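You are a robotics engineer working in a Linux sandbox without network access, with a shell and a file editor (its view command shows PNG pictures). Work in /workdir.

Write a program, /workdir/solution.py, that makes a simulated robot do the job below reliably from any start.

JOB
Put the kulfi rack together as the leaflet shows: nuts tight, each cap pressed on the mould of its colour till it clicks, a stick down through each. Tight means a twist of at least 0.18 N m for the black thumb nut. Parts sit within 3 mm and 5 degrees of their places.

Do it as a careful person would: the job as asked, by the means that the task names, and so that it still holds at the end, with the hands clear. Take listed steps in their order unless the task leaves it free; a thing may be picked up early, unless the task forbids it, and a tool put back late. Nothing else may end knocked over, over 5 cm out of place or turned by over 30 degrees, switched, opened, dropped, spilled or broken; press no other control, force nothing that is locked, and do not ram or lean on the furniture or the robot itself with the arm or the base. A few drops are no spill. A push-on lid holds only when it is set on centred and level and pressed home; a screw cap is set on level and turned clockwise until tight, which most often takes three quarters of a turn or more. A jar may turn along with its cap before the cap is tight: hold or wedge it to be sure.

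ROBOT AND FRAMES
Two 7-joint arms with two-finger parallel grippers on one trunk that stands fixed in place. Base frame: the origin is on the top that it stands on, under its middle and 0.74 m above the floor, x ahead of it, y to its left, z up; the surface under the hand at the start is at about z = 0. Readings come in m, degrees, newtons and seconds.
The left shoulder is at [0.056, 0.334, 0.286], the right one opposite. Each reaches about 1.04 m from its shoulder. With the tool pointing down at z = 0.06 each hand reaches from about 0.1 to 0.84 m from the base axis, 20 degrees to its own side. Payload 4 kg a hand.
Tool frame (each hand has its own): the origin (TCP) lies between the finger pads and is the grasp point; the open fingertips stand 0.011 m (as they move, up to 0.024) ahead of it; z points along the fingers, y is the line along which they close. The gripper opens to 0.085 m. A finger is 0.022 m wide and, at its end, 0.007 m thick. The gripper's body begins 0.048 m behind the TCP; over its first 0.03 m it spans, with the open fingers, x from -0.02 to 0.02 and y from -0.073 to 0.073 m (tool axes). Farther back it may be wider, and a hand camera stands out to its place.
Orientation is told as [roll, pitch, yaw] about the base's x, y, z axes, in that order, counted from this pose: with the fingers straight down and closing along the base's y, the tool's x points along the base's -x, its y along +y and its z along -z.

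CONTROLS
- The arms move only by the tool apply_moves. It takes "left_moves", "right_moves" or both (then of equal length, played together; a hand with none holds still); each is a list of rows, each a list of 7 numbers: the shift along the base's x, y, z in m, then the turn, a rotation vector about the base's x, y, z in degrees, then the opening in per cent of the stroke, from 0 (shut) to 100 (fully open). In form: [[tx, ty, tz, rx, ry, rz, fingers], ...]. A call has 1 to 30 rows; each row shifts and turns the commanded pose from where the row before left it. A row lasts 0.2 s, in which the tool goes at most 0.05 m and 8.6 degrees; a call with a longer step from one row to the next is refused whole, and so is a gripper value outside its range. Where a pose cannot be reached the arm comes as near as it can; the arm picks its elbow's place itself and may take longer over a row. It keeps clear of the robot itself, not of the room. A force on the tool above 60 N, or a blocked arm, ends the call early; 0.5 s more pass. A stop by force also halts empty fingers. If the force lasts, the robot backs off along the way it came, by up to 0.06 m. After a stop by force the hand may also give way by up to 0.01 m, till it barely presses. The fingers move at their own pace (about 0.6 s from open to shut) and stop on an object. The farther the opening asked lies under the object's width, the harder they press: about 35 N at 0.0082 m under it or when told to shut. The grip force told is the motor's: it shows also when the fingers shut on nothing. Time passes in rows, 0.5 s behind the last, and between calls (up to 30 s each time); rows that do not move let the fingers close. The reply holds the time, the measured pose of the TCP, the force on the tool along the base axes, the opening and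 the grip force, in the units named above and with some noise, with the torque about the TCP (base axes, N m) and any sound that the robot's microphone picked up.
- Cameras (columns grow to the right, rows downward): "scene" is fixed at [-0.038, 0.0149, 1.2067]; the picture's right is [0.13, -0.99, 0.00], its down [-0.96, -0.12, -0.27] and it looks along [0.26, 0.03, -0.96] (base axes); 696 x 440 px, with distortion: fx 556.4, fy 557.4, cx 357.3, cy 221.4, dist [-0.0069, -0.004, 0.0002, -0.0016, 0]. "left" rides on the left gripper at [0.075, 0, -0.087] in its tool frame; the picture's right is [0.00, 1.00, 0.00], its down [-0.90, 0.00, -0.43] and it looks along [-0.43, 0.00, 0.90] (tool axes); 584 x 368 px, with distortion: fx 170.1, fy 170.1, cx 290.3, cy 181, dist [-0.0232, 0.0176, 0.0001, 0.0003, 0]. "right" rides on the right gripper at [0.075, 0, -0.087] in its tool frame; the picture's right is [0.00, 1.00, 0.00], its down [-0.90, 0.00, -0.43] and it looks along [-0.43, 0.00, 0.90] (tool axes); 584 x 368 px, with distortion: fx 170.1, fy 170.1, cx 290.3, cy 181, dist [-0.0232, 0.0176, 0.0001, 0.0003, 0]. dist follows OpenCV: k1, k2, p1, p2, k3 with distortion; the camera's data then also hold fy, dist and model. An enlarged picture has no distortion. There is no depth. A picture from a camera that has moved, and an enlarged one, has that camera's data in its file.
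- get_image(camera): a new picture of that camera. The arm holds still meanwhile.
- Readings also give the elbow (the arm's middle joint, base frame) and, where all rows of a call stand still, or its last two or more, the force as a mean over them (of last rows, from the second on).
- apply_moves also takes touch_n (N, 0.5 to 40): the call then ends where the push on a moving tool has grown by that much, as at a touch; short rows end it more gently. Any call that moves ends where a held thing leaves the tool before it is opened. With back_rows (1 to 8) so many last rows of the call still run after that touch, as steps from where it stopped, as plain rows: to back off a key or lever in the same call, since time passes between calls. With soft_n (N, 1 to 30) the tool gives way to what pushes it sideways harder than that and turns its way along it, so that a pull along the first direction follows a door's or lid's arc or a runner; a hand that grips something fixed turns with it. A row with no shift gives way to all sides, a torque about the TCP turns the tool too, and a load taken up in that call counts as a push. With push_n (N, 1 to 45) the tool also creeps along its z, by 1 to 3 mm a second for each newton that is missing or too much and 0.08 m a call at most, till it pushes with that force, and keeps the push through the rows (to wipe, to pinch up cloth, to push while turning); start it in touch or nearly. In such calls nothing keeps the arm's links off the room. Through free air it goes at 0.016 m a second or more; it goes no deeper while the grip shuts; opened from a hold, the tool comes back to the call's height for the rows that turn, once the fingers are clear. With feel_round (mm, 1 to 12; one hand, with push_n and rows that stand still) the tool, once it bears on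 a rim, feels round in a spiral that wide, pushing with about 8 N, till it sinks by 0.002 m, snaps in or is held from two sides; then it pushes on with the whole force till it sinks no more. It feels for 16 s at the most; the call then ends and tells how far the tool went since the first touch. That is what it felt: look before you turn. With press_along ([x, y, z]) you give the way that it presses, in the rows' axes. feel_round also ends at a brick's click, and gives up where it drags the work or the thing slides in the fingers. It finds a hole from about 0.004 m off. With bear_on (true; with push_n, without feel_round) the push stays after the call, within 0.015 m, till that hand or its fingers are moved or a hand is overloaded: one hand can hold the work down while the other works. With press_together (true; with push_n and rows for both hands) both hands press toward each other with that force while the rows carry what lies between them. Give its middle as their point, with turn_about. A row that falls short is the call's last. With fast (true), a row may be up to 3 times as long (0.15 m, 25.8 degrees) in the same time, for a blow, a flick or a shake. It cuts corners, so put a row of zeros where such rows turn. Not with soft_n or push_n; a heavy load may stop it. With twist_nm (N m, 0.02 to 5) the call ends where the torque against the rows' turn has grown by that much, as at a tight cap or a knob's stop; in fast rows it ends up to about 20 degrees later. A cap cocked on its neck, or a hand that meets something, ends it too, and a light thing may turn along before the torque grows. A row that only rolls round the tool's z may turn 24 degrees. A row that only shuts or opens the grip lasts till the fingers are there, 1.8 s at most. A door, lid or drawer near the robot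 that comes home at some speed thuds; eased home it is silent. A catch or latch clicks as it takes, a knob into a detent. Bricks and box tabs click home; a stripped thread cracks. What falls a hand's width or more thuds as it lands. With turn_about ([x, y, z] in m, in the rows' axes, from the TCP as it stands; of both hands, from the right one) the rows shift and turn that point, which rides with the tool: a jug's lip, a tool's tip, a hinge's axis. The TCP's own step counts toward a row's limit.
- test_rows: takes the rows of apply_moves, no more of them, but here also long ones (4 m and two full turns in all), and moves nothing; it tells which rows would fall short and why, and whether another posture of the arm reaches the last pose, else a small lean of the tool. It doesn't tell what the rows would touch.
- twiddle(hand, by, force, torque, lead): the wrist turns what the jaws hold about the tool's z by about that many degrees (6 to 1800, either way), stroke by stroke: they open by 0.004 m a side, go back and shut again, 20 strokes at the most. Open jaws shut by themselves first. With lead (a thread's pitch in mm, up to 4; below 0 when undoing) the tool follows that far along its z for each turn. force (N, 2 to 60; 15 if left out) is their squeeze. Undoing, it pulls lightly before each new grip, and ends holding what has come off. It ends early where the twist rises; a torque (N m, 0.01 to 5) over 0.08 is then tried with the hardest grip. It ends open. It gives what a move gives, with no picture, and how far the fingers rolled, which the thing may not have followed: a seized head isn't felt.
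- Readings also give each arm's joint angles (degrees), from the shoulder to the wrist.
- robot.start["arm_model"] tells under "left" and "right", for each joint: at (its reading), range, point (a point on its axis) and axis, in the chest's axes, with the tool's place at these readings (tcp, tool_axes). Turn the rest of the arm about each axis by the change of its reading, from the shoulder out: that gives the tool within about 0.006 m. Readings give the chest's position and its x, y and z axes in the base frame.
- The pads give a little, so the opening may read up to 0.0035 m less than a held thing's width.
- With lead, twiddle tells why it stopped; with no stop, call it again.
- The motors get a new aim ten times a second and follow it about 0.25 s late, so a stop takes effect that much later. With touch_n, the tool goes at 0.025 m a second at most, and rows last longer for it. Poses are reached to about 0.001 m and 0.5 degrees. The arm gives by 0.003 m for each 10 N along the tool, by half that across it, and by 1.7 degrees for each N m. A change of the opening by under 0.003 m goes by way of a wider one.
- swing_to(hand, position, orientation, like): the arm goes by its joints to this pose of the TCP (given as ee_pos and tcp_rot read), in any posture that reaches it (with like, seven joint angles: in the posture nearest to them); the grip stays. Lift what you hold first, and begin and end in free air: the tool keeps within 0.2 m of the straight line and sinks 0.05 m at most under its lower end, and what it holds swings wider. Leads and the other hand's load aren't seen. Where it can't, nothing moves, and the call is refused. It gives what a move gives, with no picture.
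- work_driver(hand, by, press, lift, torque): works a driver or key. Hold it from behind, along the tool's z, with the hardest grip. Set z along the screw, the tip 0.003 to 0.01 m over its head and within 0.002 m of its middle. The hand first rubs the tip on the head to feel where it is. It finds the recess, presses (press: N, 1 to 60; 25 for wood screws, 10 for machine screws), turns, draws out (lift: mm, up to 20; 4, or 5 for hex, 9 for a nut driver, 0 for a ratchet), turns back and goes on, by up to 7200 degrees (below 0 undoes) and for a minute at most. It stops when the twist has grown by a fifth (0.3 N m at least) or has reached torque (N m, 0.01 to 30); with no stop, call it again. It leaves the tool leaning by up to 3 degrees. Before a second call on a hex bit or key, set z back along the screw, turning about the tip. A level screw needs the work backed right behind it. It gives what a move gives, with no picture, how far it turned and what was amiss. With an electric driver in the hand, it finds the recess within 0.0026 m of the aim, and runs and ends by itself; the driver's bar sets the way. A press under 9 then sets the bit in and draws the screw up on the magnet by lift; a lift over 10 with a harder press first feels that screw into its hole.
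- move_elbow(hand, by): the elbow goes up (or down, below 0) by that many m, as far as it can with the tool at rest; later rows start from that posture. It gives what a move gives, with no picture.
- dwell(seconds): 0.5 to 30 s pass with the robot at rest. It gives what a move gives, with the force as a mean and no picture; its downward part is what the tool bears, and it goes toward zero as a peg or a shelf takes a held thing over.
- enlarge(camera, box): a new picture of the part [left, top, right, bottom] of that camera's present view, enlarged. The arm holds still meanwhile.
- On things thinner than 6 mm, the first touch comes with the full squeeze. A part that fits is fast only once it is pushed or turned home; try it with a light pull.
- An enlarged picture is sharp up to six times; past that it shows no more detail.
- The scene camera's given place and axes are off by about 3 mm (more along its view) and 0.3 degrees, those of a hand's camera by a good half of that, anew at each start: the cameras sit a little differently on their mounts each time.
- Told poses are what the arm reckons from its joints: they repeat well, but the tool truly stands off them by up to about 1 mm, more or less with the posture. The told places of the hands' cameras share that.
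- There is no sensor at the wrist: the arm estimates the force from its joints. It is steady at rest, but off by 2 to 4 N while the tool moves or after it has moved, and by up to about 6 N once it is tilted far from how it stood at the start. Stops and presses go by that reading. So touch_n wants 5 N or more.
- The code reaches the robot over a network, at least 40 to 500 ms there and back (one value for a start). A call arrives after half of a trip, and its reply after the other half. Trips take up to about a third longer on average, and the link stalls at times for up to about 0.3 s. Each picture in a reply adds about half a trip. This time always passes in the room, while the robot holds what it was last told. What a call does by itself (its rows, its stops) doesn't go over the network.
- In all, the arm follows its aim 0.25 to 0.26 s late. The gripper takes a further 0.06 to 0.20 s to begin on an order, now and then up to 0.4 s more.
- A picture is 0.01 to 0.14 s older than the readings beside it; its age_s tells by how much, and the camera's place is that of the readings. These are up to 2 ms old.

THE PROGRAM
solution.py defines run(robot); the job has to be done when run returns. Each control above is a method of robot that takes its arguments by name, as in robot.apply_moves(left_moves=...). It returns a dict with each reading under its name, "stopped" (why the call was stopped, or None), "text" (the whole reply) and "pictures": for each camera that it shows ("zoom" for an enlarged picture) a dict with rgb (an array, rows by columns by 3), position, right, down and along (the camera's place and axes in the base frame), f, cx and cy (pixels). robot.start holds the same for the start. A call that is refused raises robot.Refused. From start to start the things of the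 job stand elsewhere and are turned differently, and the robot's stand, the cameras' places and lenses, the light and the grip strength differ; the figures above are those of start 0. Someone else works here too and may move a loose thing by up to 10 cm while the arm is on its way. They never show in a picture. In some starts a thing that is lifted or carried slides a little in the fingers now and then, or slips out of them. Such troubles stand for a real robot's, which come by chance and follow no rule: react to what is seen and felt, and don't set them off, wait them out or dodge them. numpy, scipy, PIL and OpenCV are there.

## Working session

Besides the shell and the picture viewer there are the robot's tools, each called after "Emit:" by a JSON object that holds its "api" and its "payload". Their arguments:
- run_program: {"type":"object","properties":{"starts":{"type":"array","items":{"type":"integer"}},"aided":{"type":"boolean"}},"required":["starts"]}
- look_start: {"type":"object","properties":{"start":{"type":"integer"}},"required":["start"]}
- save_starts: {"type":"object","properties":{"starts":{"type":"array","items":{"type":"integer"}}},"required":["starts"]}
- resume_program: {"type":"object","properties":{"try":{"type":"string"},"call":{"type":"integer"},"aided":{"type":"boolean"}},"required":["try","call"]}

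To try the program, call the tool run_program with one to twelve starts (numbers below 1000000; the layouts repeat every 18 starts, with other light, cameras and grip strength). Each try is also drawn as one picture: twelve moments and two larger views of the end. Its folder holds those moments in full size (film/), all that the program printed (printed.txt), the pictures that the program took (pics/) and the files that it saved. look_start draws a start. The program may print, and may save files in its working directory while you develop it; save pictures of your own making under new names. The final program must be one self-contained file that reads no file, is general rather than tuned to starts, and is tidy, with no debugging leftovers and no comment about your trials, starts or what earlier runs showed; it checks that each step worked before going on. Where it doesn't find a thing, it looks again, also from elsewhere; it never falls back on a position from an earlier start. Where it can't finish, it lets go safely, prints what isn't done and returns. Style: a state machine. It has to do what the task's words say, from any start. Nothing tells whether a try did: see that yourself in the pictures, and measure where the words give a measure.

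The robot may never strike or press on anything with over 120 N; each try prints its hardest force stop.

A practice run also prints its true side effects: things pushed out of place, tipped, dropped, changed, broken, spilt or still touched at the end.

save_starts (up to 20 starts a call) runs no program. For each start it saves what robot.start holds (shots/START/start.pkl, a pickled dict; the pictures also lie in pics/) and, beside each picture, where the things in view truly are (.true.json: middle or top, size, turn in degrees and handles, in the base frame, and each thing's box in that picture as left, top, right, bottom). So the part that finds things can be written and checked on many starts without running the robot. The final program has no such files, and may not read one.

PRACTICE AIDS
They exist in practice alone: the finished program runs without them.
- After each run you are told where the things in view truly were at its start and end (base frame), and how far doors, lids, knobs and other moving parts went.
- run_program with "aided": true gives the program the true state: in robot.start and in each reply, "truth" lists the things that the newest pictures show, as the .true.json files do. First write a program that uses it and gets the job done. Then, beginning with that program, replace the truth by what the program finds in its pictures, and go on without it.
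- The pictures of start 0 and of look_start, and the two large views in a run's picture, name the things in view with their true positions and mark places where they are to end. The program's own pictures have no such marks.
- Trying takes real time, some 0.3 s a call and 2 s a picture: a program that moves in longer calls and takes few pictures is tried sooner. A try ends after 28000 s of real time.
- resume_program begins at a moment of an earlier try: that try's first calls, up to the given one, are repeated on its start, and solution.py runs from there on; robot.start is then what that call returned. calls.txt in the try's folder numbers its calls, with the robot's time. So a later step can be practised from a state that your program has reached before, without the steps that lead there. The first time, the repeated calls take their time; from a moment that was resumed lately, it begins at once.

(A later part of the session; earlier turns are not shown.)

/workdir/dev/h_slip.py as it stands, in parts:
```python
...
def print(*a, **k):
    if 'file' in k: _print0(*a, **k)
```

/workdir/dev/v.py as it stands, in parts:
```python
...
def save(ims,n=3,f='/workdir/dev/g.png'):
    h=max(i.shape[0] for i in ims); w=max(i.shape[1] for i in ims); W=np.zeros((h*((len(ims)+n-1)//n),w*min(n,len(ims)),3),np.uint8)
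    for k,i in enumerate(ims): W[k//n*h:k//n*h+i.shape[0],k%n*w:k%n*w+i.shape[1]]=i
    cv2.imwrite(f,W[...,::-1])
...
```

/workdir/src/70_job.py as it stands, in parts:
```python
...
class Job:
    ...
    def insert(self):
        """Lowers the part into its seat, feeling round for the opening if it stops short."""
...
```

View /tmp/s102b.png

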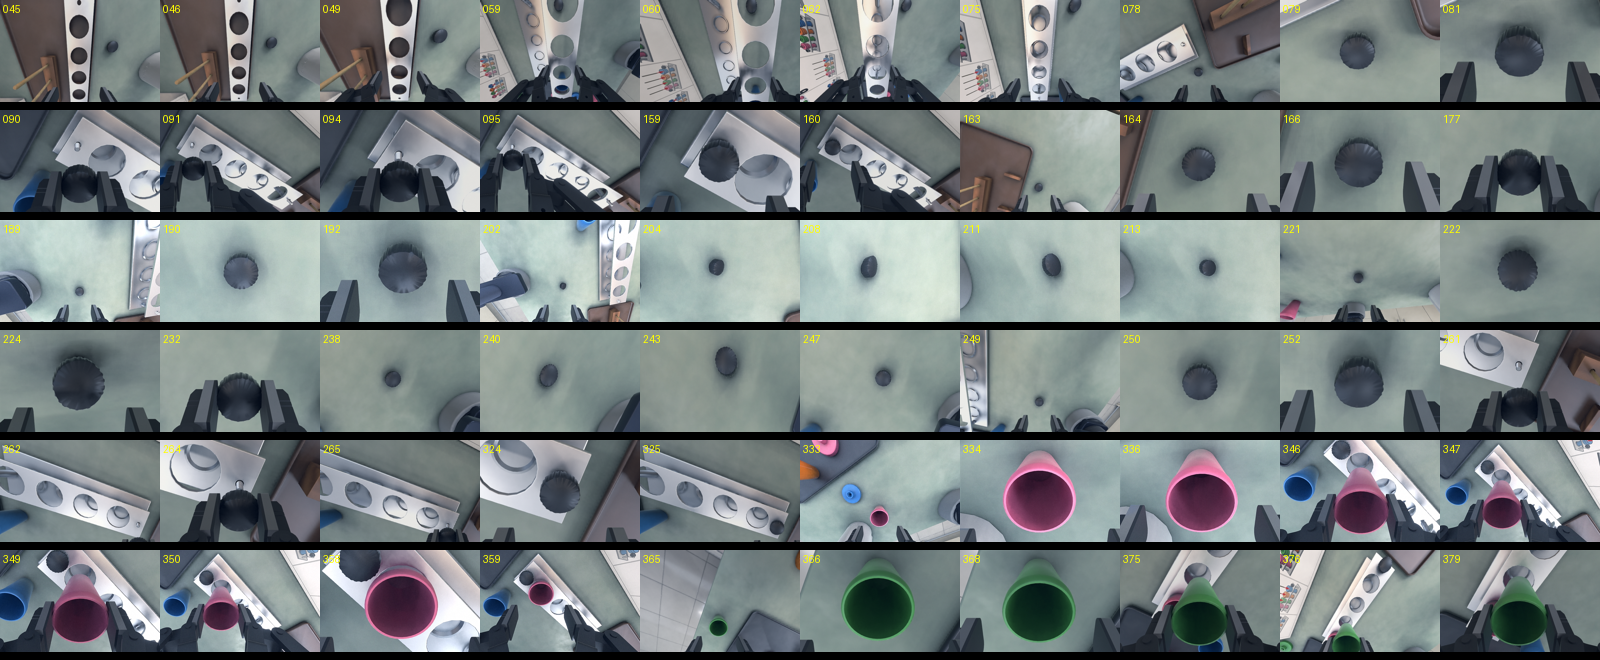

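Emit:
{"api": "run_program", "payload": {"starts": [108,109,110,111,112,113,5004,71209,300422,410403,620014,909005]}}

```text
start 108: the program ran to its end; ended at 929 s after 540 calls; force stops 0; side effects: none; picture: runs/048_start108/film.png
truly, at the start (base frame, m): kulfi rack base middle [0.194, -0.028, 0.031], turned -66.0 degrees; holed guide middle [0.275, -0.35, 0.022], turned -90.0 degrees; pink kulfi mould middle [0.378, 0.309, 0.039], turned 41.0 degrees; bamboo stick middle [0.349, -0.24, 0.069], turned -90.0 degrees; green kulfi mould middle [0.491, 0.211, 0.035], turned -60.0 degrees; bamboo stick middle [0.349, -0.28, 0.069], turned -90.0 degrees; orange kulfi mould middle [0.32, 0.174, 0.039], turned -134.0 degrees; bamboo stick middle [0.353, -0.32, 0.069], turned -90.0 degrees; blue kulfi mould middle [0.509, 0.343, 0.035], turned 102.0 degrees; bamboo stick middle [0.349, -0.36, 0.069], turned -90.0 degrees; black thumb nut middle [0.49, -0.551, 0.009], turned 94.0 degrees; black thumb nut middle [0.161, -0.285, 0.009], turned -124.0 degrees; pink mould cap middle [0.196, 0.457, 0.012], turned 95.0 degrees; green mould cap middle [0.351, 0.036, 0.012], turned -75.0 degrees; orange mould cap middle [0.16, 0.162, 0.012], turned -178.0 degrees; blue mould cap middle [0.146, 0.271, 0.012], turned 78.0 degrees
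truly, at the end (base frame, m): kulfi rack base middle [0.193, -0.022, 0.031], turned -67.0 degrees; holed guide middle [0.193, -0.022, 0.051], turned -67.0 degrees; pink kulfi mould middle [0.159, 0.059, 0.043], turned 0.0 degrees; bamboo stick middle [0.159, 0.059, 0.077], turned -67.0 degrees; green kulfi mould middle [0.181, 0.005, 0.043], turned -111.0 degrees; bamboo stick middle [0.182, 0.005, 0.077], turned -78.0 degrees; orange kulfi mould middle [0.204, -0.048, 0.043], turned -153.0 degrees; bamboo stick middle [0.204, -0.049, 0.077], turned -90.0 degrees; blue kulfi mould middle [0.227, -0.103, 0.043], turned 40.0 degrees; bamboo stick middle [0.227, -0.103, 0.077], turned -34.0 degrees; black thumb nut middle [0.241, -0.138, 0.062], turned -162.0 degrees; black thumb nut middle [0.144, 0.093, 0.062], turned -71.0 degrees; pink mould cap middle [0.159, 0.059, 0.082], turned -1.0 degrees; green mould cap middle [0.181, 0.005, 0.082], turned -67.0 degrees; orange mould cap middle [0.204, -0.048, 0.082], turned 178.0 degrees; blue mould cap middle [0.227, -0.103, 0.082], turned 163.0 degrees
The kulfi rack is put together.

start 109: the program ran to its end; ended at 955 s after 563 calls; force stops 0; side effects: none; picture: runs/048_start109/film.png
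truly, at the start (base frame, m): kulfi rack base middle [0.387, 0.063, 0.031], turned 92.0 degrees; holed guide middle [0.267, -0.255, 0.022], turned -90.0 degrees; pink kulfi mould middle [0.317, 0.47, 0.039], turned -119.0 degrees; bamboo stick middle [0.342, -0.145, 0.069], turned -90.0 degrees; green kulfi mould middle [0.143, 0.389, 0.035], turned 10.0 degrees; bamboo stick middle [0.342, -0.185, 0.069], turned -90.0 degrees; orange kulfi mould middle [0.282, 0.199, 0.035], turned -111.0 degrees; bamboo stick middle [0.345, -0.226, 0.069], turned -90.0 degrees; blue kulfi mould middle [0.171, 0.304, 0.035], turned 13.0 degrees; bamboo stick middle [0.341, -0.265, 0.069], turned -90.0 degrees; black thumb nut middle [0.393, -0.258, 0.013], turned 92.0 degrees; black thumb nut middle [0.501, -0.286, 0.009], turned 9.0 degrees; pink mould cap middle [0.186, 0.211, 0.012], turned 94.0 degrees; orange mould cap middle [0.558, 0.509, 0.012], turned 19.0 degrees; blue mould cap middle [0.236, 0.084, 0.012], turned 125.0 degrees; leaflet middle [0.582, 0.009, 0.133], turned -97.0 degrees
truly, at the end (base frame, m): kulfi rack base middle [0.387, 0.067, 0.031], turned 90.0 degrees; holed guide middle [0.387, 0.067, 0.051], turned -90.0 degrees; pink kulfi mould middle [0.386, 0.154, 0.043], turned 168.0 degrees; bamboo stick middle [0.386, 0.154, 0.077], turned -67.0 degrees; bamboo stick middle [0.386, 0.096, 0.077], turned -86.0 degrees; orange kulfi mould middle [0.387, 0.038, 0.043], turned -129.0 degrees; bamboo stick middle [0.387, 0.038, 0.077], turned -87.0 degrees; bamboo stick middle [0.387, -0.02, 0.077], turned -66.0 degrees; black thumb nut middle [0.387, 0.192, 0.062], turned -151.0 degrees; black thumb nut middle [0.386, -0.058, 0.062], turned 57.0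 degrees; pink mould cap middle [0.386, 0.154, 0.082], turned 77.0 degrees; green mould cap middle [0.386, 0.096, 0.082], turned -133.0 degrees; orange mould cap middle [0.387, 0.038, 0.082], turned -25.0 degrees; blue mould cap middle [0.387, -0.02, 0.082], turned 129.0 degrees; folded yellow t-shirt middle [0.184, -0.659, 0.03], turned -89.0 degrees; folded yellow t-shirt middle [0.187, -0.655, 0.01], turned -91.0 degrees
The kulfi rack is put together.

start 110: the program ran to its end; ended at 916 s after 543 calls; force stops 0; side effects: none; picture: runs/048_start110/film.png
truly, at the start (base frame, m): kulfi rack base middle [0.303, -0.084, 0.031], turned -93.0 degrees; holed guide middle [0.215, -0.399, 0.022], turned -95.0 degrees; pink kulfi mould middle [0.351, 0.238, 0.039], turned 32.0 degrees; bamboo stick middle [0.298, -0.295, 0.069], turned -95.0 degrees; green kulfi mould middle [0.462, 0.182, 0.035], turned -173.0 degrees; bamboo stick middle [0.295, -0.335, 0.069], turned -95.0 degrees; orange kulfi mould middle [0.201, -0.022, 0.035], turned -121.0 degrees; bamboo stick middle [0.295, -0.376, 0.069], turned -95.0 degrees; blue kulfi mould middle [0.113, 0.131, 0.035], turned 171.0 degrees; bamboo stick middle [0.288, -0.415, 0.069], turned -95.0 degrees; black thumb nut middle [0.294, -0.526, 0.013], turned 28.0 degrees; black thumb nut middle [0.457, -0.492, 0.009], turned -179.0 degrees; pink mould cap middle [0.072, 0.224, 0.012], turned 21.0 degrees; green mould cap middle [0.237, 0.195, 0.016], turned -149.0 degrees; orange mould cap middle [0.24, 0.421, 0.012], turned -57.0 degrees; blue mould cap middle [0.55, 0.268, 0.012], turned -37.0 degrees
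truly, at the end (base frame, m): kulfi rack base middle [0.302, -0.087, 0.031], turned -93.0 degrees; holed guide middle [0.302, -0.087, 0.051], turned -93.0 degrees; pink kulfi mould middle [0.307, 0.0, 0.043], turned 7.0 degrees; bamboo stick middle [0.307, 0.0, 0.077], turned -90.0 degrees; green kulfi mould middle [0.303, -0.059, 0.043], turned 136.0 degrees; bamboo stick middle [0.303, -0.058, 0.077], turned -95.0 degrees; bamboo stick middle [0.301, -0.116, 0.077], turned -96.0 degrees; blue kulfi mould middle [0.296, -0.174, 0.043], turned 140.0 degrees; bamboo stick middle [0.297, -0.174, 0.077], turned -36.0 degrees; black thumb nut middle [0.294, -0.212, 0.062], turned 138.0 degrees; black thumb nut middle [0.309, 0.038, 0.062], turned -74.0 degrees; pink mould cap middle [0.307, 0.0, 0.082], turned 114.0 degrees; green mould cap middle [0.303, -0.059, 0.082], turned -156.0 degrees; orange mould cap middle [0.3, -0.116, 0.082], turned -49.0 degrees; blue mould cap middle [0.296, -0.174, 0.082], turned -59.0 degrees; folded yellow t-shirt middle [0.134, -0.809, 0.03], turned -89.0 degrees
The kulfi rack is put together.

start 111: the program ran to its end; ended at 1332 s after 642 calls; force stops 0; side effects: none; picture: runs/048_start111/film.png
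truly, at the start (base frame, m): kulfi rack base middle [0.328, 0.217, 0.031], turned -77.0 degrees; holed guide middle [0.225, -0.1, 0.022], turned -90.0 degrees; bamboo stick middle [0.299, 0.01, 0.069], turned -90.0 degrees; green kulfi mould middle [0.453, 0.534, 0.035], turned 56.0 degrees; bamboo stick middle [0.299, -0.03, 0.069], turned -90.0 degrees; orange kulfi mould middle [0.162, 0.242, 0.035], turned -113.0 degrees; bamboo stick middle [0.3, -0.07, 0.069], turned -90.0 degrees; blue kulfi mould middle [0.207, 0.53, 0.039], turned -84.0 degrees; bamboo stick middle [0.299, -0.11, 0.069], turned -90.0 degrees; black thumb nut middle [0.452, -0.095, 0.009], turned 18.0 degrees; black thumb nut middle [0.426, -0.246, 0.009], turned -161.0 degrees; pink mould cap middle [0.443, 0.739, 0.012], turned 147.0 degrees; green mould cap middle [0.196, 0.35, 0.012], turned -15.0 degrees; orange mould cap middle [0.325, 0.488, 0.016], turned -122.0 degrees; blue mould cap middle [0.072, 0.636, 0.012], turned 127.0 degrees; brown tray middle [0.289, -0.1, 0.017], turned -90.0 degrees
truly, at the end (base frame, m): kulfi rack base middle [0.327, 0.219, 0.031], turned -77.0 degrees; holed guide middle [0.327, 0.219, 0.051], turned -77.0 degrees; pink kulfi mould middle [0.307, 0.304, 0.043], turned 128.0 degrees; bamboo stick middle [0.307, 0.304, 0.077], turned -42.0 degrees; green kulfi mould middle [0.321, 0.247, 0.043], turned 100.0 degrees; bamboo stick middle [0.321, 0.247, 0.077], turned -66.0 degrees; orange kulfi mould middle [0.333, 0.19, 0.043], turned -57.0 degrees; bamboo stick middle [0.333, 0.191, 0.077], turned -60.0 degrees; blue kulfi mould middle [0.346, 0.134, 0.043], turned -166.0 degrees; bamboo stick middle [0.347, 0.134, 0.077], turned -72.0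 degrees; black thumb nut middle [0.299, 0.341, 0.062], turned 35.0 degrees; black thumb nut middle [0.355, 0.098, 0.062], turned -111.0 degrees; pink mould cap middle [0.307, 0.304, 0.082], turned 113.0 degrees; green mould cap middle [0.321, 0.247, 0.082], turned -14.0 degrees; orange mould cap middle [0.334, 0.19, 0.082], turned -166.0 degrees; blue mould cap middle [0.347, 0.134, 0.082], turned 20.0 degrees
reach: the first nut is not where it was expected
carry: the pink mould is not in the fingers
set_down: the spot on the table is not free
The kulfi rack is put together.

start 112: the program ran to its end; ended at 1223 s after 637 calls; force stops 0; side effects: none; picture: runs/048_start112/film.png
truly, at the start (base frame, m): kulfi rack base middle [0.149, -0.125, 0.031], turned -91.0 degrees; holed guide middle [0.231, -0.441, 0.022], turned -92.0 degrees; pink kulfi mould middle [0.172, 0.168, 0.035], turned 34.0 degrees; bamboo stick middle [0.31, -0.334, 0.069], turned -92.0 degrees; green kulfi mould middle [0.252, 0.166, 0.039], turned 105.0 degrees; bamboo stick middle [0.308, -0.374, 0.069], turned -92.0 degrees; orange kulfi mould middle [0.444, 0.18, 0.035], turned -33.0 degrees; bamboo stick middle [0.31, -0.415, 0.069], turned -92.0 degrees; blue kulfi mould middle [0.239, 0.245, 0.039], turned -17.0 degrees; bamboo stick middle [0.305, -0.454, 0.069], turned -92.0 degrees; black thumb nut middle [0.326, -0.555, 0.013], turned -58.0 degrees; black thumb nut middle [0.304, -0.643, 0.009], turned -140.0 degrees; pink mould cap middle [0.417, 0.321, 0.012], turned 77.0 degrees; green mould cap middle [0.321, -0.144, 0.012], turned 155.0 degrees; orange mould cap middle [0.233, 0.402, 0.012], turned 37.0 degrees; blue mould cap middle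 [0.248, 0.005, 0.012], turned -7.0 degrees
truly, at the end (base frame, m): kulfi rack base middle [0.148, -0.125, 0.031], turned -92.0 degrees; holed guide middle [0.148, -0.125, 0.051], turned 88.0 degrees; bamboo stick middle [0.15, -0.039, 0.077], turned -107.0 degrees; bamboo stick middle [0.15, -0.096, 0.077], turned -81.0 degrees; orange kulfi mould middle [0.148, -0.154, 0.043], turned -72.0 degrees; bamboo stick middle [0.148, -0.155, 0.077], turned -41.0 degrees; blue kulfi mould middle [0.146, -0.212, 0.043], turned 58.0 degrees; bamboo stick middle [0.146, -0.212, 0.077], turned -35.0 degrees; black thumb nut middle [0.152, 0.0, 0.062], turned 86.0 degrees; black thumb nut middle [0.144, -0.25, 0.062], turned -44.0 degrees; pink mould cap middle [0.15, -0.039, 0.082], turned 10.0 degrees; green mould cap middle [0.149, -0.096, 0.082], turned 168.0 degrees; orange mould cap middle [0.148, -0.154, 0.082], turned 33.0 degrees; blue mould cap middle [0.146, -0.212, 0.082], turned -18.0 degrees; folded yellow t-shirt middle [0.134, -0.859, 0.03], turned -89.0 degrees; folded yellow t-shirt middle [0.137, -0.855, 0.01], turned -91.0 degrees
The kulfi rack is put together.

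start 113: the program ran to its end; ended at 934 s after 577 calls; force stops 0; side effects: none; picture: runs/048_start113/film.png
truly, at the start (base frame, m): kulfi rack base middle [0.313, 0.079, 0.031], turned -180.0 degrees; holed guide middle [0.275, -0.357, 0.022], turned -86.0 degrees; pink kulfi mould middle [0.496, 0.239, 0.035], turned 57.0 degrees; bamboo stick middle [0.341, -0.241, 0.069], turned -86.0 degrees; green kulfi mould middle [0.127, 0.195, 0.035], turned -125.0 degrees; bamboo stick middle [0.344, -0.281, 0.069], turned -86.0 degrees; orange kulfi mould middle [0.399, -0.072, 0.035], turned 126.0 degrees; bamboo stick middle [0.348, -0.321, 0.069], turned -86.0 degrees; blue kulfi mould middle [0.5, 0.341, 0.035], turned -101.0 degrees; bamboo stick middle [0.35, -0.361, 0.069], turned -86.0 degrees; black thumb nut middle [0.265, -0.163, 0.009], turned 165.0 degrees; black thumb nut middle [0.409, -0.363, 0.013], turned 28.0 degrees; pink mould cap middle [0.339, 0.386, 0.016], turned 144.0 degrees; green mould cap middle [0.166, 0.356, 0.012], turned -130.0 degrees; orange mould cap middle [0.353, 0.51, 0.012], turned 67.0 degrees; blue mould cap middle [0.199, -0.048, 0.012], turned -52.0 degrees
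truly, at the end (base frame, m): kulfi rack base middle [0.313, 0.079, 0.031], turned 179.0 degrees; holed guide middle [0.313, 0.079, 0.051], turned 180.0 degrees; pink kulfi mould middle [0.4, 0.078, 0.043], turned 44.0 degrees; bamboo stick middle [0.4, 0.078, 0.077], turned -85.0 degrees; green kulfi mould middle [0.342, 0.078, 0.043], turned -154.0 degrees; bamboo stick middle [0.342, 0.078, 0.077], turned -85.0 degrees; orange kulfi mould middle [0.284, 0.079, 0.043], turned 132.0 degrees; bamboo stick middle [0.284, 0.08, 0.077], turned -76.0 degrees; blue kulfi mould middle [0.227, 0.08, 0.043], turned -135.0 degrees; bamboo stick middle [0.226, 0.08, 0.077], turned -14.0 degrees; black thumb nut middle [0.438, 0.078, 0.062], turned -130.0 degrees; black thumb nut middle [0.188, 0.08, 0.062], turned 147.0 degrees; pink mould cap middle [0.4, 0.078, 0.082], turned 95.0 degrees; green mould cap middle [0.342, 0.078, 0.082], turned -129.0 degrees; orange mould cap middle [0.284, 0.079, 0.082], turned 5.0 degrees; blue mould cap middle [0.227, 0.08, 0.082], turned -47.0 degrees
aim: the hand has no room to put in the second nut
The kulfi rack is put together.

start 5004: the program ran to its end; ended at 947 s after 572 calls; force stops 0; side effects: none; picture: runs/048_start5004/film.png
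truly, at the start (base frame, m): kulfi rack base middle [0.194, -0.028, 0.031], turned -66.0 degrees; holed guide middle [0.275, -0.35, 0.022], turned -90.0 degrees; pink kulfi mould middle [0.378, 0.309, 0.039], turned 41.0 degrees; bamboo stick middle [0.349, -0.24, 0.069], turned -90.0 degrees; green kulfi mould middle [0.491, 0.211, 0.035], turned -60.0 degrees; bamboo stick middle [0.349, -0.28, 0.069], turned -90.0 degrees; orange kulfi mould middle [0.32, 0.174, 0.039], turned -134.0 degrees; bamboo stick middle [0.353, -0.32, 0.069], turned -90.0 degrees; blue kulfi mould middle [0.509, 0.343, 0.035], turned 102.0 degrees; bamboo stick middle [0.349, -0.36, 0.069], turned -90.0 degrees; black thumb nut middle [0.49, -0.551, 0.009], turned 94.0 degrees; black thumb nut middle [0.161, -0.285, 0.009], turned -124.0 degrees; pink mould cap middle [0.196, 0.457, 0.012], turned 95.0 degrees; green mould cap middle [0.351, 0.036, 0.012], turned -75.0 degrees; orange mould cap middle [0.16, 0.162, 0.012], turned -178.0 degrees; blue mould cap middle [0.146, 0.271, 0.012], turned 78.0 degrees
truly, at the end (base frame, m): kulfi rack base middle [0.196, -0.033, 0.031], turned -67.0 degrees; holed guide middle [0.196, -0.033, 0.051], turned -66.0 degrees; pink kulfi mould middle [0.161, 0.047, 0.043], turned -3.0 degrees; bamboo stick middle [0.161, 0.048, 0.077], turned -79.0 degrees; green kulfi mould middle [0.184, -0.007, 0.043], turned -99.0 degrees; bamboo stick middle [0.184, -0.007, 0.077], turned -88.0 degrees; orange kulfi mould middle [0.208, -0.06, 0.043], turned -147.0 degrees; bamboo stick middle [0.207, -0.06, 0.077], turned -80.0 degrees; blue kulfi mould middle [0.231, -0.113, 0.043], turned 46.0 degrees; bamboo stick middle [0.231, -0.112, 0.077],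 turned -49.0 degrees; black thumb nut middle [0.245, -0.148, 0.062], turned -134.0 degrees; black thumb nut middle [0.146, 0.081, 0.062], turned -40.0 degrees; pink mould cap middle [0.161, 0.047, 0.082], turned -15.0 degrees; green mould cap middle [0.184, -0.007, 0.082], turned -67.0 degrees; orange mould cap middle [0.208, -0.06, 0.082], turned 174.0 degrees; blue mould cap middle [0.231, -0.113, 0.082], turned 150.0 degrees
reach: the pink cap is not where it was expected
The kulfi rack is put together.

start 71209: the program ran to its end; ended at 1119 s after 568 calls; force stops 0; side effects: none; picture: runs/048_start71209/film.png
truly, at the start (base frame, m): kulfi rack base middle [0.387, 0.063, 0.031], turned 92.0 degrees; holed guide middle [0.267, -0.255, 0.022], turned -90.0 degrees; pink kulfi mould middle [0.317, 0.47, 0.039], turned -119.0 degrees; bamboo stick middle [0.342, -0.145, 0.069], turned -90.0 degrees; green kulfi mould middle [0.143, 0.389, 0.035], turned 10.0 degrees; bamboo stick middle [0.342, -0.185, 0.069], turned -90.0 degrees; orange kulfi mould middle [0.282, 0.199, 0.035], turned -111.0 degrees; bamboo stick middle [0.345, -0.226, 0.069], turned -90.0 degrees; blue kulfi mould middle [0.171, 0.304, 0.035], turned 13.0 degrees; bamboo stick middle [0.341, -0.265, 0.069], turned -90.0 degrees; black thumb nut middle [0.393, -0.258, 0.013], turned 92.0 degrees; black thumb nut middle [0.501, -0.286, 0.009], turned 9.0 degrees; pink mould cap middle [0.186, 0.211, 0.012], turned 94.0 degrees; green mould cap middle [0.178, 0.532, 0.012], turned -45.0 degrees; orange mould cap middle [0.558, 0.509, 0.012], turned 19.0 degrees; blue mould cap middle [0.236, 0.084, 0.012], turned 125.0 degrees
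truly, at the end (base frame, m): kulfi rack base middle [0.386, 0.067, 0.031], turned 90.0 degrees; holed guide middle [0.386, 0.068, 0.051], turned -90.0 degrees; pink kulfi mould middle [0.386, 0.154, 0.043], turned -103.0 degrees; bamboo stick middle [0.386, 0.155, 0.077], turned -73.0 degrees; bamboo stick middle [0.386, 0.096, 0.077], turned -83.0 degrees; orange kulfi mould middle [0.386, 0.038, 0.043], turned -130.0 degrees; bamboo stick middle [0.386, 0.038, 0.077], turned -87.0 degrees; blue kulfi mould middle [0.386, -0.02, 0.043], turned 51.0 degrees; bamboo stick middle [0.386, -0.019, 0.077], turned -68.0 degrees; black thumb nut middle [0.386, 0.192, 0.062], turned -142.0 degrees; black thumb nut middle [0.386, -0.058, 0.062], turned 70.0 degrees; pink mould cap middle [0.386, 0.154, 0.082], turned 88.0 degrees; green mould cap middle [0.386, 0.096, 0.082], turned -121.0 degrees; orange mould cap middle [0.386, 0.038, 0.082], turned -32.0 degrees; blue mould cap middle [0.386, -0.02, 0.082], turned 130.0 degrees; folded yellow t-shirt middle [0.184, -0.659, 0.03], turned -89.0 degrees
reach: the first nut is not where it was expected
The kulfi rack is put together.

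start 300422: the program ran to its end; ended at 840 s after 533 calls; force stops 0; side effects: none; picture: runs/048_start300422/film.png
truly, at the start (base frame, m): kulfi rack base middle [0.303, -0.084, 0.031], turned -93.0 degrees; holed guide middle [0.215, -0.399, 0.022], turned -95.0 degrees; pink kulfi mould middle [0.351, 0.238, 0.039], turned 32.0 degrees; bamboo stick middle [0.298, -0.295, 0.069], turned -95.0 degrees; green kulfi mould middle [0.462, 0.182, 0.035], turned -173.0 degrees; bamboo stick middle [0.295, -0.335, 0.069], turned -95.0 degrees; orange kulfi mould middle [0.201, -0.022, 0.035], turned -121.0 degrees; bamboo stick middle [0.295, -0.376, 0.069], turned -95.0 degrees; blue kulfi mould middle [0.113, 0.131, 0.035], turned 171.0 degrees; bamboo stick middle [0.288, -0.415, 0.069], turned -95.0 degrees; black thumb nut middle [0.294, -0.526, 0.013], turned 28.0 degrees; black thumb nut middle [0.457, -0.492, 0.009], turned -179.0 degrees; pink mould cap middle [0.072, 0.224, 0.012], turned 21.0 degrees; green mould cap middle [0.237, 0.195, 0.016], turned -149.0 degrees; orange mould cap middle [0.24, 0.421, 0.012], turned -57.0 degrees; blue mould cap middle [0.55, 0.268, 0.012], turned -37.0 degrees
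truly, at the end (base frame, m): kulfi rack base middle [0.304, -0.084, 0.031], turned -94.0 degrees; holed guide middle [0.305, -0.083, 0.051], turned 86.0 degrees; pink kulfi mould middle [0.311, 0.003, 0.043], turned -1.0 degrees; bamboo stick middle [0.311, 0.003, 0.077], turned -90.0 degrees; green kulfi mould middle [0.306, -0.055, 0.043], turned 134.0 degrees; bamboo stick middle [0.306, -0.055, 0.077], turned -93.0 degrees; bamboo stick middle [0.303, -0.113, 0.077], turned -99.0 degrees; bamboo stick middle [0.299, -0.17, 0.077], turned -46.0 degrees; black thumb nut middle [0.297, -0.208, 0.062], turned 72.0 degrees; black thumb nut middle [0.312, 0.041, 0.062], turned -78.0 degrees; pink mould cap middle [0.311, 0.003, 0.082], turned 112.0 degrees; green mould cap middle [0.306, -0.055, 0.082], turned -151.0 degrees; orange mould cap middle [0.303, -0.113, 0.082], turned -39.0 degrees; blue mould cap middle [0.299, -0.17, 0.082], turned -56.0 degrees; folded yellow t-shirt middle [0.134, -0.809, 0.03], turned -89.0 degrees; folded yellow t-shirt middle [0.137, -0.805, 0.01], turned -91.0 degrees
The kulfi rack is put together.

start 410403: the program ran to its end; ended at 975 s after 569 calls; force stops 0; side effects: none; picture: runs/048_start410403/film.png
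truly, at the start (base frame, m): kulfi rack base middle [0.328, 0.217, 0.031], turned -77.0 degrees; holed guide middle [0.225, -0.1, 0.022], turned -90.0 degrees; pink kulfi mould middle [0.12, 0.431, 0.035], turned -75.0 degrees; bamboo stick middle [0.299, 0.01, 0.069], turned -90.0 degrees; green kulfi mould middle [0.453, 0.534, 0.035], turned 56.0 degrees; bamboo stick middle [0.299, -0.03, 0.069], turned -90.0 degrees; orange kulfi mould middle [0.162, 0.242, 0.035], turned -113.0 degrees; bamboo stick middle [0.3, -0.07, 0.069], turned -90.0 degrees; blue kulfi mould middle [0.207, 0.53, 0.039], turned -84.0 degrees; bamboo stick middle [0.299, -0.11, 0.069], turned -90.0 degrees; black thumb nut middle [0.452, -0.095, 0.009], turned 18.0 degrees; black thumb nut middle [0.426, -0.246, 0.009], turned -161.0 degrees; pink mould cap middle [0.443, 0.739, 0.012], turned 147.0 degrees; green mould cap middle [0.196, 0.35, 0.012], turned -15.0 degrees; orange mould cap middle [0.325, 0.488, 0.016], turned -122.0 degrees; blue mould cap middle [0.072, 0.636, 0.012], turned 127.0 degrees
truly, at the end (base frame, m): kulfi rack base middle [0.326, 0.218, 0.031], turned -77.0 degrees; holed guide middle [0.326, 0.218, 0.051], turned -77.0 degrees; pink kulfi mould middle [0.307, 0.303, 0.043], turned -60.0 degrees; bamboo stick middle [0.308, 0.303, 0.077], turned -50.0 degrees; green kulfi mould middle [0.32, 0.247, 0.043], turned 101.0 degrees; bamboo stick middle [0.32, 0.246, 0.077], turned -67.0 degrees; bamboo stick middle [0.333, 0.189, 0.077], turned -67.0 degrees; bamboo stick middle [0.344, 0.132, 0.077], turned -83.0 degrees; black thumb nut middle [0.299, 0.339, 0.062], turned 106.0 degrees; black thumb nut middle [0.354, 0.096, 0.062], turned -107.0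 degrees; pink mould cap middle [0.307, 0.303, 0.082], turned 106.0 degrees; green mould cap middle [0.32, 0.247, 0.082], turned -22.0 degrees; orange mould cap middle [0.332, 0.19, 0.082], turned -178.0 degrees; blue mould cap middle [0.344, 0.133, 0.082], turned 20.0 degrees; black tray middle [0.289, 0.535, 0.006], turned -90.0 degrees; folded yellow t-shirt middle [0.133, -0.509, 0.03], turned -89.0 degrees
carry: the stick for the blue cap is not in the fingers
The kulfi rack is put together.

start 620014: the program ran to its end; ended at 1159 s after 646 calls; force stops 0; side effects: none; picture: runs/048_start620014/film.png
truly, at the start (base frame, m): kulfi rack base middle [0.149, -0.125, 0.031], turned -91.0 degrees; holed guide middle [0.231, -0.441, 0.022], turned -92.0 degrees; pink kulfi mould middle [0.172, 0.168, 0.035], turned 34.0 degrees; bamboo stick middle [0.31, -0.334, 0.069], turned -92.0 degrees; green kulfi mould middle [0.252, 0.166, 0.039], turned 105.0 degrees; bamboo stick middle [0.308, -0.374, 0.069], turned -92.0 degrees; orange kulfi mould middle [0.444, 0.18, 0.035], turned -33.0 degrees; bamboo stick middle [0.31, -0.415, 0.069], turned -92.0 degrees; blue kulfi mould middle [0.239, 0.245, 0.039], turned -17.0 degrees; bamboo stick middle [0.305, -0.454, 0.069], turned -92.0 degrees; black thumb nut middle [0.326, -0.555, 0.013], turned -58.0 degrees; black thumb nut middle [0.304, -0.643, 0.009], turned -140.0 degrees; pink mould cap middle [0.417, 0.321, 0.012], turned 77.0 degrees; green mould cap middle [0.321, -0.144, 0.012], turned 155.0 degrees; blue mould cap middle [0.248, 0.005, 0.012], turned -7.0 degrees; leaflet middle [0.544, -0.14, 0.133], turned -91.0 degrees
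truly, at the end (base frame, m): kulfi rack base middle [0.146, -0.126, 0.031], turned -91.0 degrees; holed guide middle [0.146, -0.126, 0.051], turned 89.0 degrees; pink kulfi mould middle [0.148, -0.039, 0.043], turned 37.0 degrees; bamboo stick middle [0.147, -0.039, 0.077], turned -75.0 degrees; bamboo stick middle [0.147, -0.097, 0.077], turned -88.0 degrees; orange kulfi mould middle [0.146, -0.156, 0.043], turned -71.0 degrees; bamboo stick middle [0.146, -0.156, 0.077], turned -53.0 degrees; blue kulfi mould middle [0.146, -0.214, 0.043], turned -36.0 degrees; bamboo stick middle [0.146, -0.213, 0.077], turned -64.0 degrees; black thumb nut middle [0.148, -0.001, 0.062], turned 95.0 degrees; black thumb nut middle [0.145, -0.251, 0.062], turned -57.0 degrees; pink mould cap middle [0.148, -0.039, 0.082], turned 20.0 degrees; green mould cap middle [0.146, -0.098, 0.082], turned -178.0 degrees; orange mould cap middle [0.146, -0.156, 0.082], turned 27.0 degrees; blue mould cap middle [0.146, -0.214, 0.082], turned -10.0 degrees; folded yellow t-shirt middle [0.134, -0.859, 0.03], turned -89.0 degrees
The kulfi rack is put together.

start 909005: the program ran to its end; ended at 969 s after 538 calls; force stops 0; side effects: none; picture: runs/048_start909005/film.png
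truly, at the start (base frame, m): kulfi rack base middle [0.313, 0.079, 0.031], turned -180.0 degrees; holed guide middle [0.275, -0.357, 0.022], turned -86.0 degrees; pink kulfi mould middle [0.496, 0.239, 0.035], turned 57.0 degrees; bamboo stick middle [0.341, -0.241, 0.069], turned -86.0 degrees; green kulfi mould middle [0.127, 0.195, 0.035], turned -125.0 degrees; bamboo stick middle [0.344, -0.281, 0.069], turned -86.0 degrees; orange kulfi mould middle [0.399, -0.072, 0.035], turned 126.0 degrees; bamboo stick middle [0.348, -0.321, 0.069], turned -86.0 degrees; blue kulfi mould middle [0.5, 0.341, 0.035], turned -101.0 degrees; bamboo stick middle [0.35, -0.361, 0.069], turned -86.0 degrees; black thumb nut middle [0.265, -0.163, 0.009], turned 165.0 degrees; black thumb nut middle [0.409, -0.363, 0.013], turned 28.0 degrees; pink mould cap middle [0.339, 0.386, 0.016], turned 144.0 degrees; green mould cap middle [0.166, 0.356, 0.012], turned -130.0 degrees; orange mould cap middle [0.353, 0.51, 0.012], turned 67.0 degrees; blue mould cap middle [0.199, -0.048, 0.012], turned -52.0 degrees
truly, at the end (base frame, m): kulfi rack base middle [0.31, 0.08, 0.031], turned 180.0 degrees; holed guide middle [0.309, 0.08, 0.051], turned 0.0 degrees; pink kulfi mould middle [0.397, 0.08, 0.043], turned 41.0 degrees; bamboo stick middle [0.396, 0.08, 0.077], turned -93.0 degrees; green kulfi mould middle [0.338, 0.079, 0.043], turned -159.0 degrees; bamboo stick middle [0.338, 0.079, 0.077], turned -90.0 degrees; orange kulfi mould middle [0.28, 0.079, 0.043], turned 125.0 degrees; bamboo stick middle [0.28, 0.08, 0.077], turned -88.0 degrees; blue kulfi mould middle [0.222, 0.079, 0.043], turned -121.0 degrees; bamboo stick middle [0.222, 0.079, 0.077], turned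 -15.0 degrees; black thumb nut middle [0.435, 0.08, 0.062], turned 168.0 degrees; black thumb nut middle [0.185, 0.08, 0.062], turned 179.0 degrees; pink mould cap middle [0.397, 0.08, 0.082], turned 123.0 degrees; green mould cap middle [0.338, 0.079, 0.082], turned -137.0 degrees; orange mould cap middle [0.28, 0.079, 0.082], turned 0.0 degrees; blue mould cap middle [0.222, 0.079, 0.082], turned -46.0 degrees
The kulfi rack is put together.
```

```bash
cd /workdir && cat > /tmp/sheet.py <<'E'
import sys, glob
from PIL import Image, ImageDraw
def pics(run): return sorted(glob.glob(f'runs/{run}/pics/*.png'), key=lambda f:int(f.split('/')[-1].split('_')[0]))
def sheet(sel,out,w=160,h=104,n=10):
    W=Image.new('RGB',(w*n,h*((len(sel)+n-1)//n)))
    for i,f in enumerate(sel):
        im=Image.open(f).convert('RGB'); im.thumbnail((w,h))
        ImageDraw.Draw(im).text((3,3),f.split('/')[1][9:]+' '+f.split("/")[-1][:3],fill='yellow'); W.paste(im,(i%n*w,i//n*h))
    W.save(out)
E
python - <<'E'
import sys; sys.path.insert(0,'/tmp')
from sheet import *
sel=[]
for s,a in ((109,-76),(112,-80),(300422,-76),(410403,-84)):
    sel+=pics(f'048_start{s}')[a:a+20]
sheet(sel,'/tmp/moulds.png')
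p=pics('048_start111'); print(len(p))
sheet(p[50:110]+pics('048_start410403')[-20:],'/tmp/s111.png')
E
```

```text
181
```

View /tmp/moulds.png

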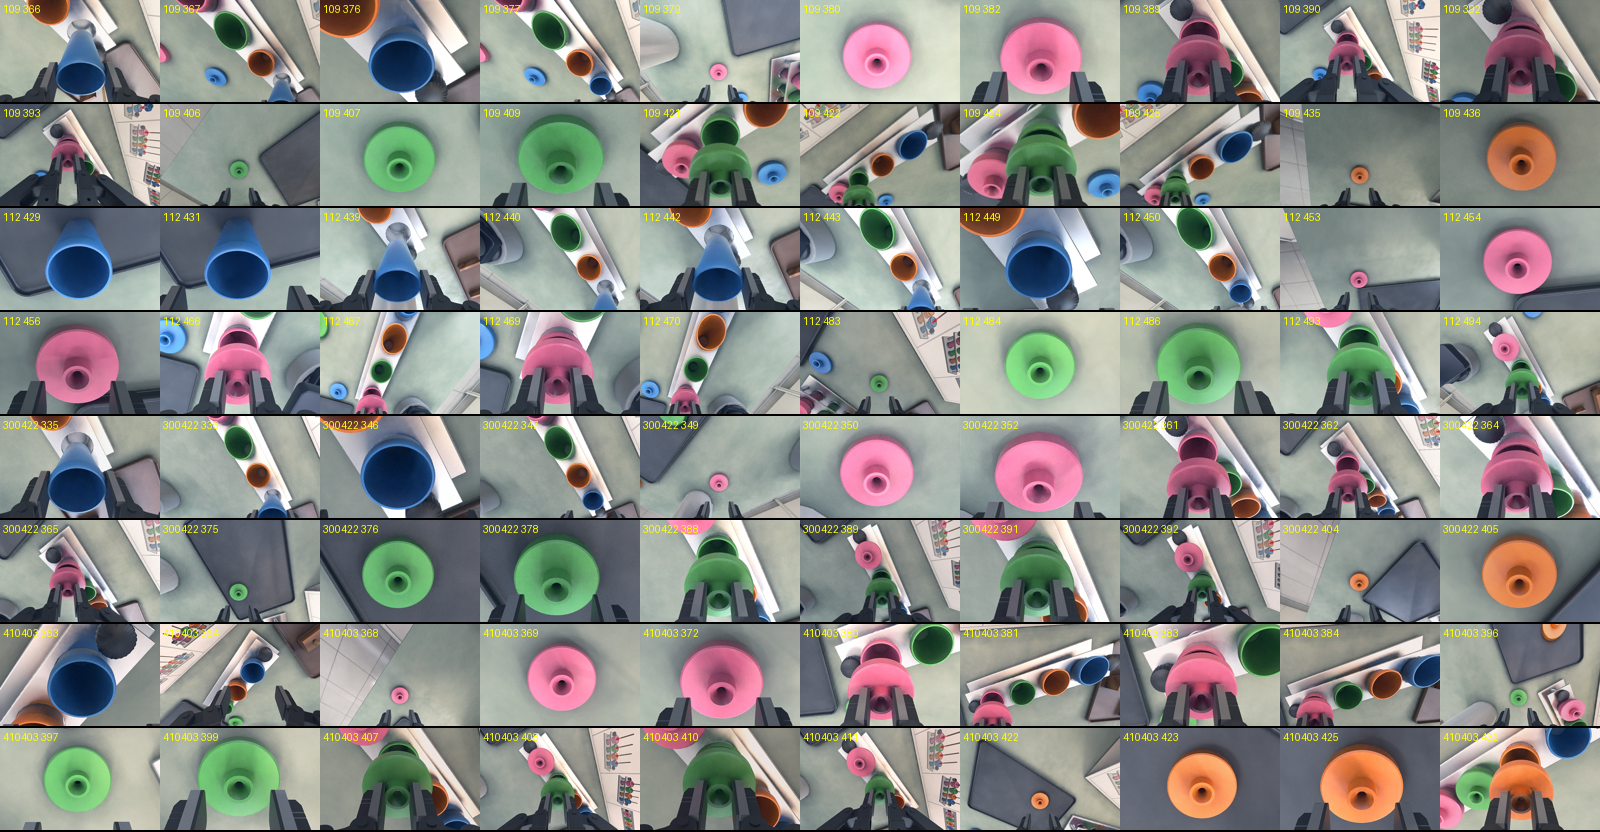

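View /tmp/s111.png

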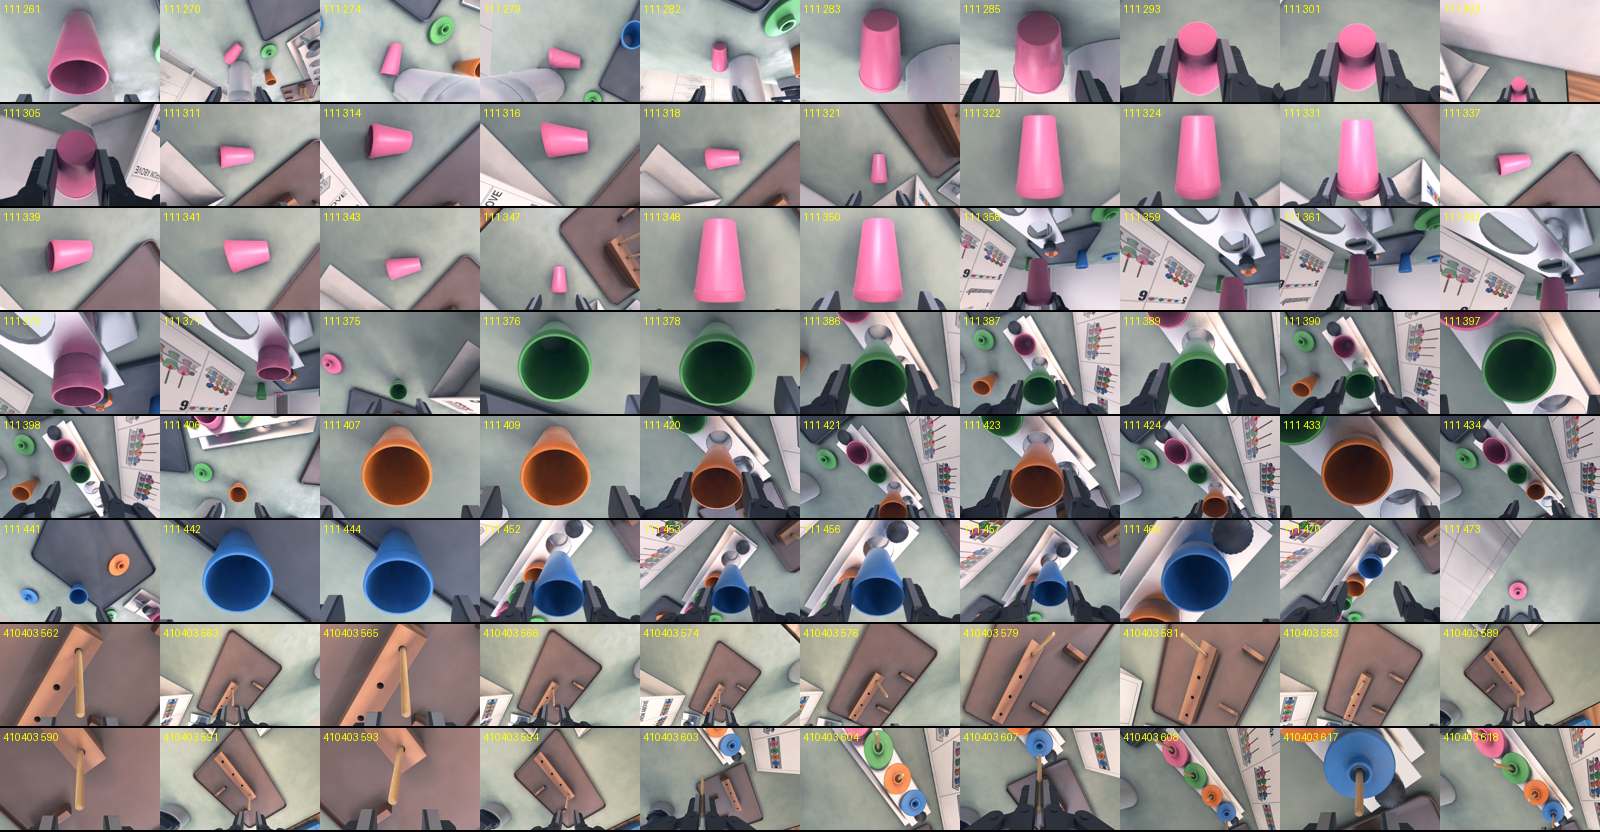

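```bash
cd /workdir && cmp solution.py runs/048_start111/solution.py && cmp solution.py runs/047_start96/solution.py && echo same; grep -n -E "^(import|from) " solution.py; grep -n -i -E "\bopen\(|pickle|json|truth|imwrite|imread|\.save\(|np\.load|debug|TODO|trial|earlier run" solution.py; grep -n "print(" solution.py
```

```text
same
6:from contextlib import suppress
7:from copy import copy
8:from dataclasses import dataclass, field, replace
9:from enum import Enum, auto
10:from functools import cache, cached_property
11:from itertools import islice, product
13:import cv2
14:import numpy as np
15:from scipy.spatial import ConvexHull, KDTree
16:from scipy.spatial.transform import Rotation
565:    trials = np.array(list(product(*(range(-n, n + 1) for n in counts)))) / np.maximum(counts, 1)
566:    scores = np.zeros(len(trials))
569:        pixels = view.project(points)[:, None] + (pixel_rates(view, points, frame) @ (trials * slack).T).swapaxes(1, 2)
576:    change = np.r_[slack * trials[np.argmax(scores * (1 - 0.03 * norm(trials) ** 2))], np.zeros(2 * len(errors))]
686:def round_trials(thing, near, views):
700:def guide_trials(guess):
710:    shape, centre, trials = thing.shape, places.mean(axis=0), []
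718:        trials.append(Match(pose.shifted(places[scores.argmax()] - centre), scores.max()))
722:        starts = [trial.pose for trial in sorted(trials, key=lambda trial: -trial.support)[:count]]
723:        trials = [fit(thing, start, views, shift, (swing,) * 3, others, start @ Pose(shape.middle)) for start in starts]
724:    return max(trials, key=lambda trial: trial.support)
947:            trials = guide_trials(max(guesses, key=lambda match: match.evidence, default=Match(Pose(lead))).pose)
949:            trials = round_trials(part, lead, views)
950:        free = hunt(part, *trials, views, others)
1568:                print(f"{step.name.lower()}: {trouble}")
1990:        print("Not done: " + ", ".join(undone) if undone else "The kulfi rack is put together.")
```

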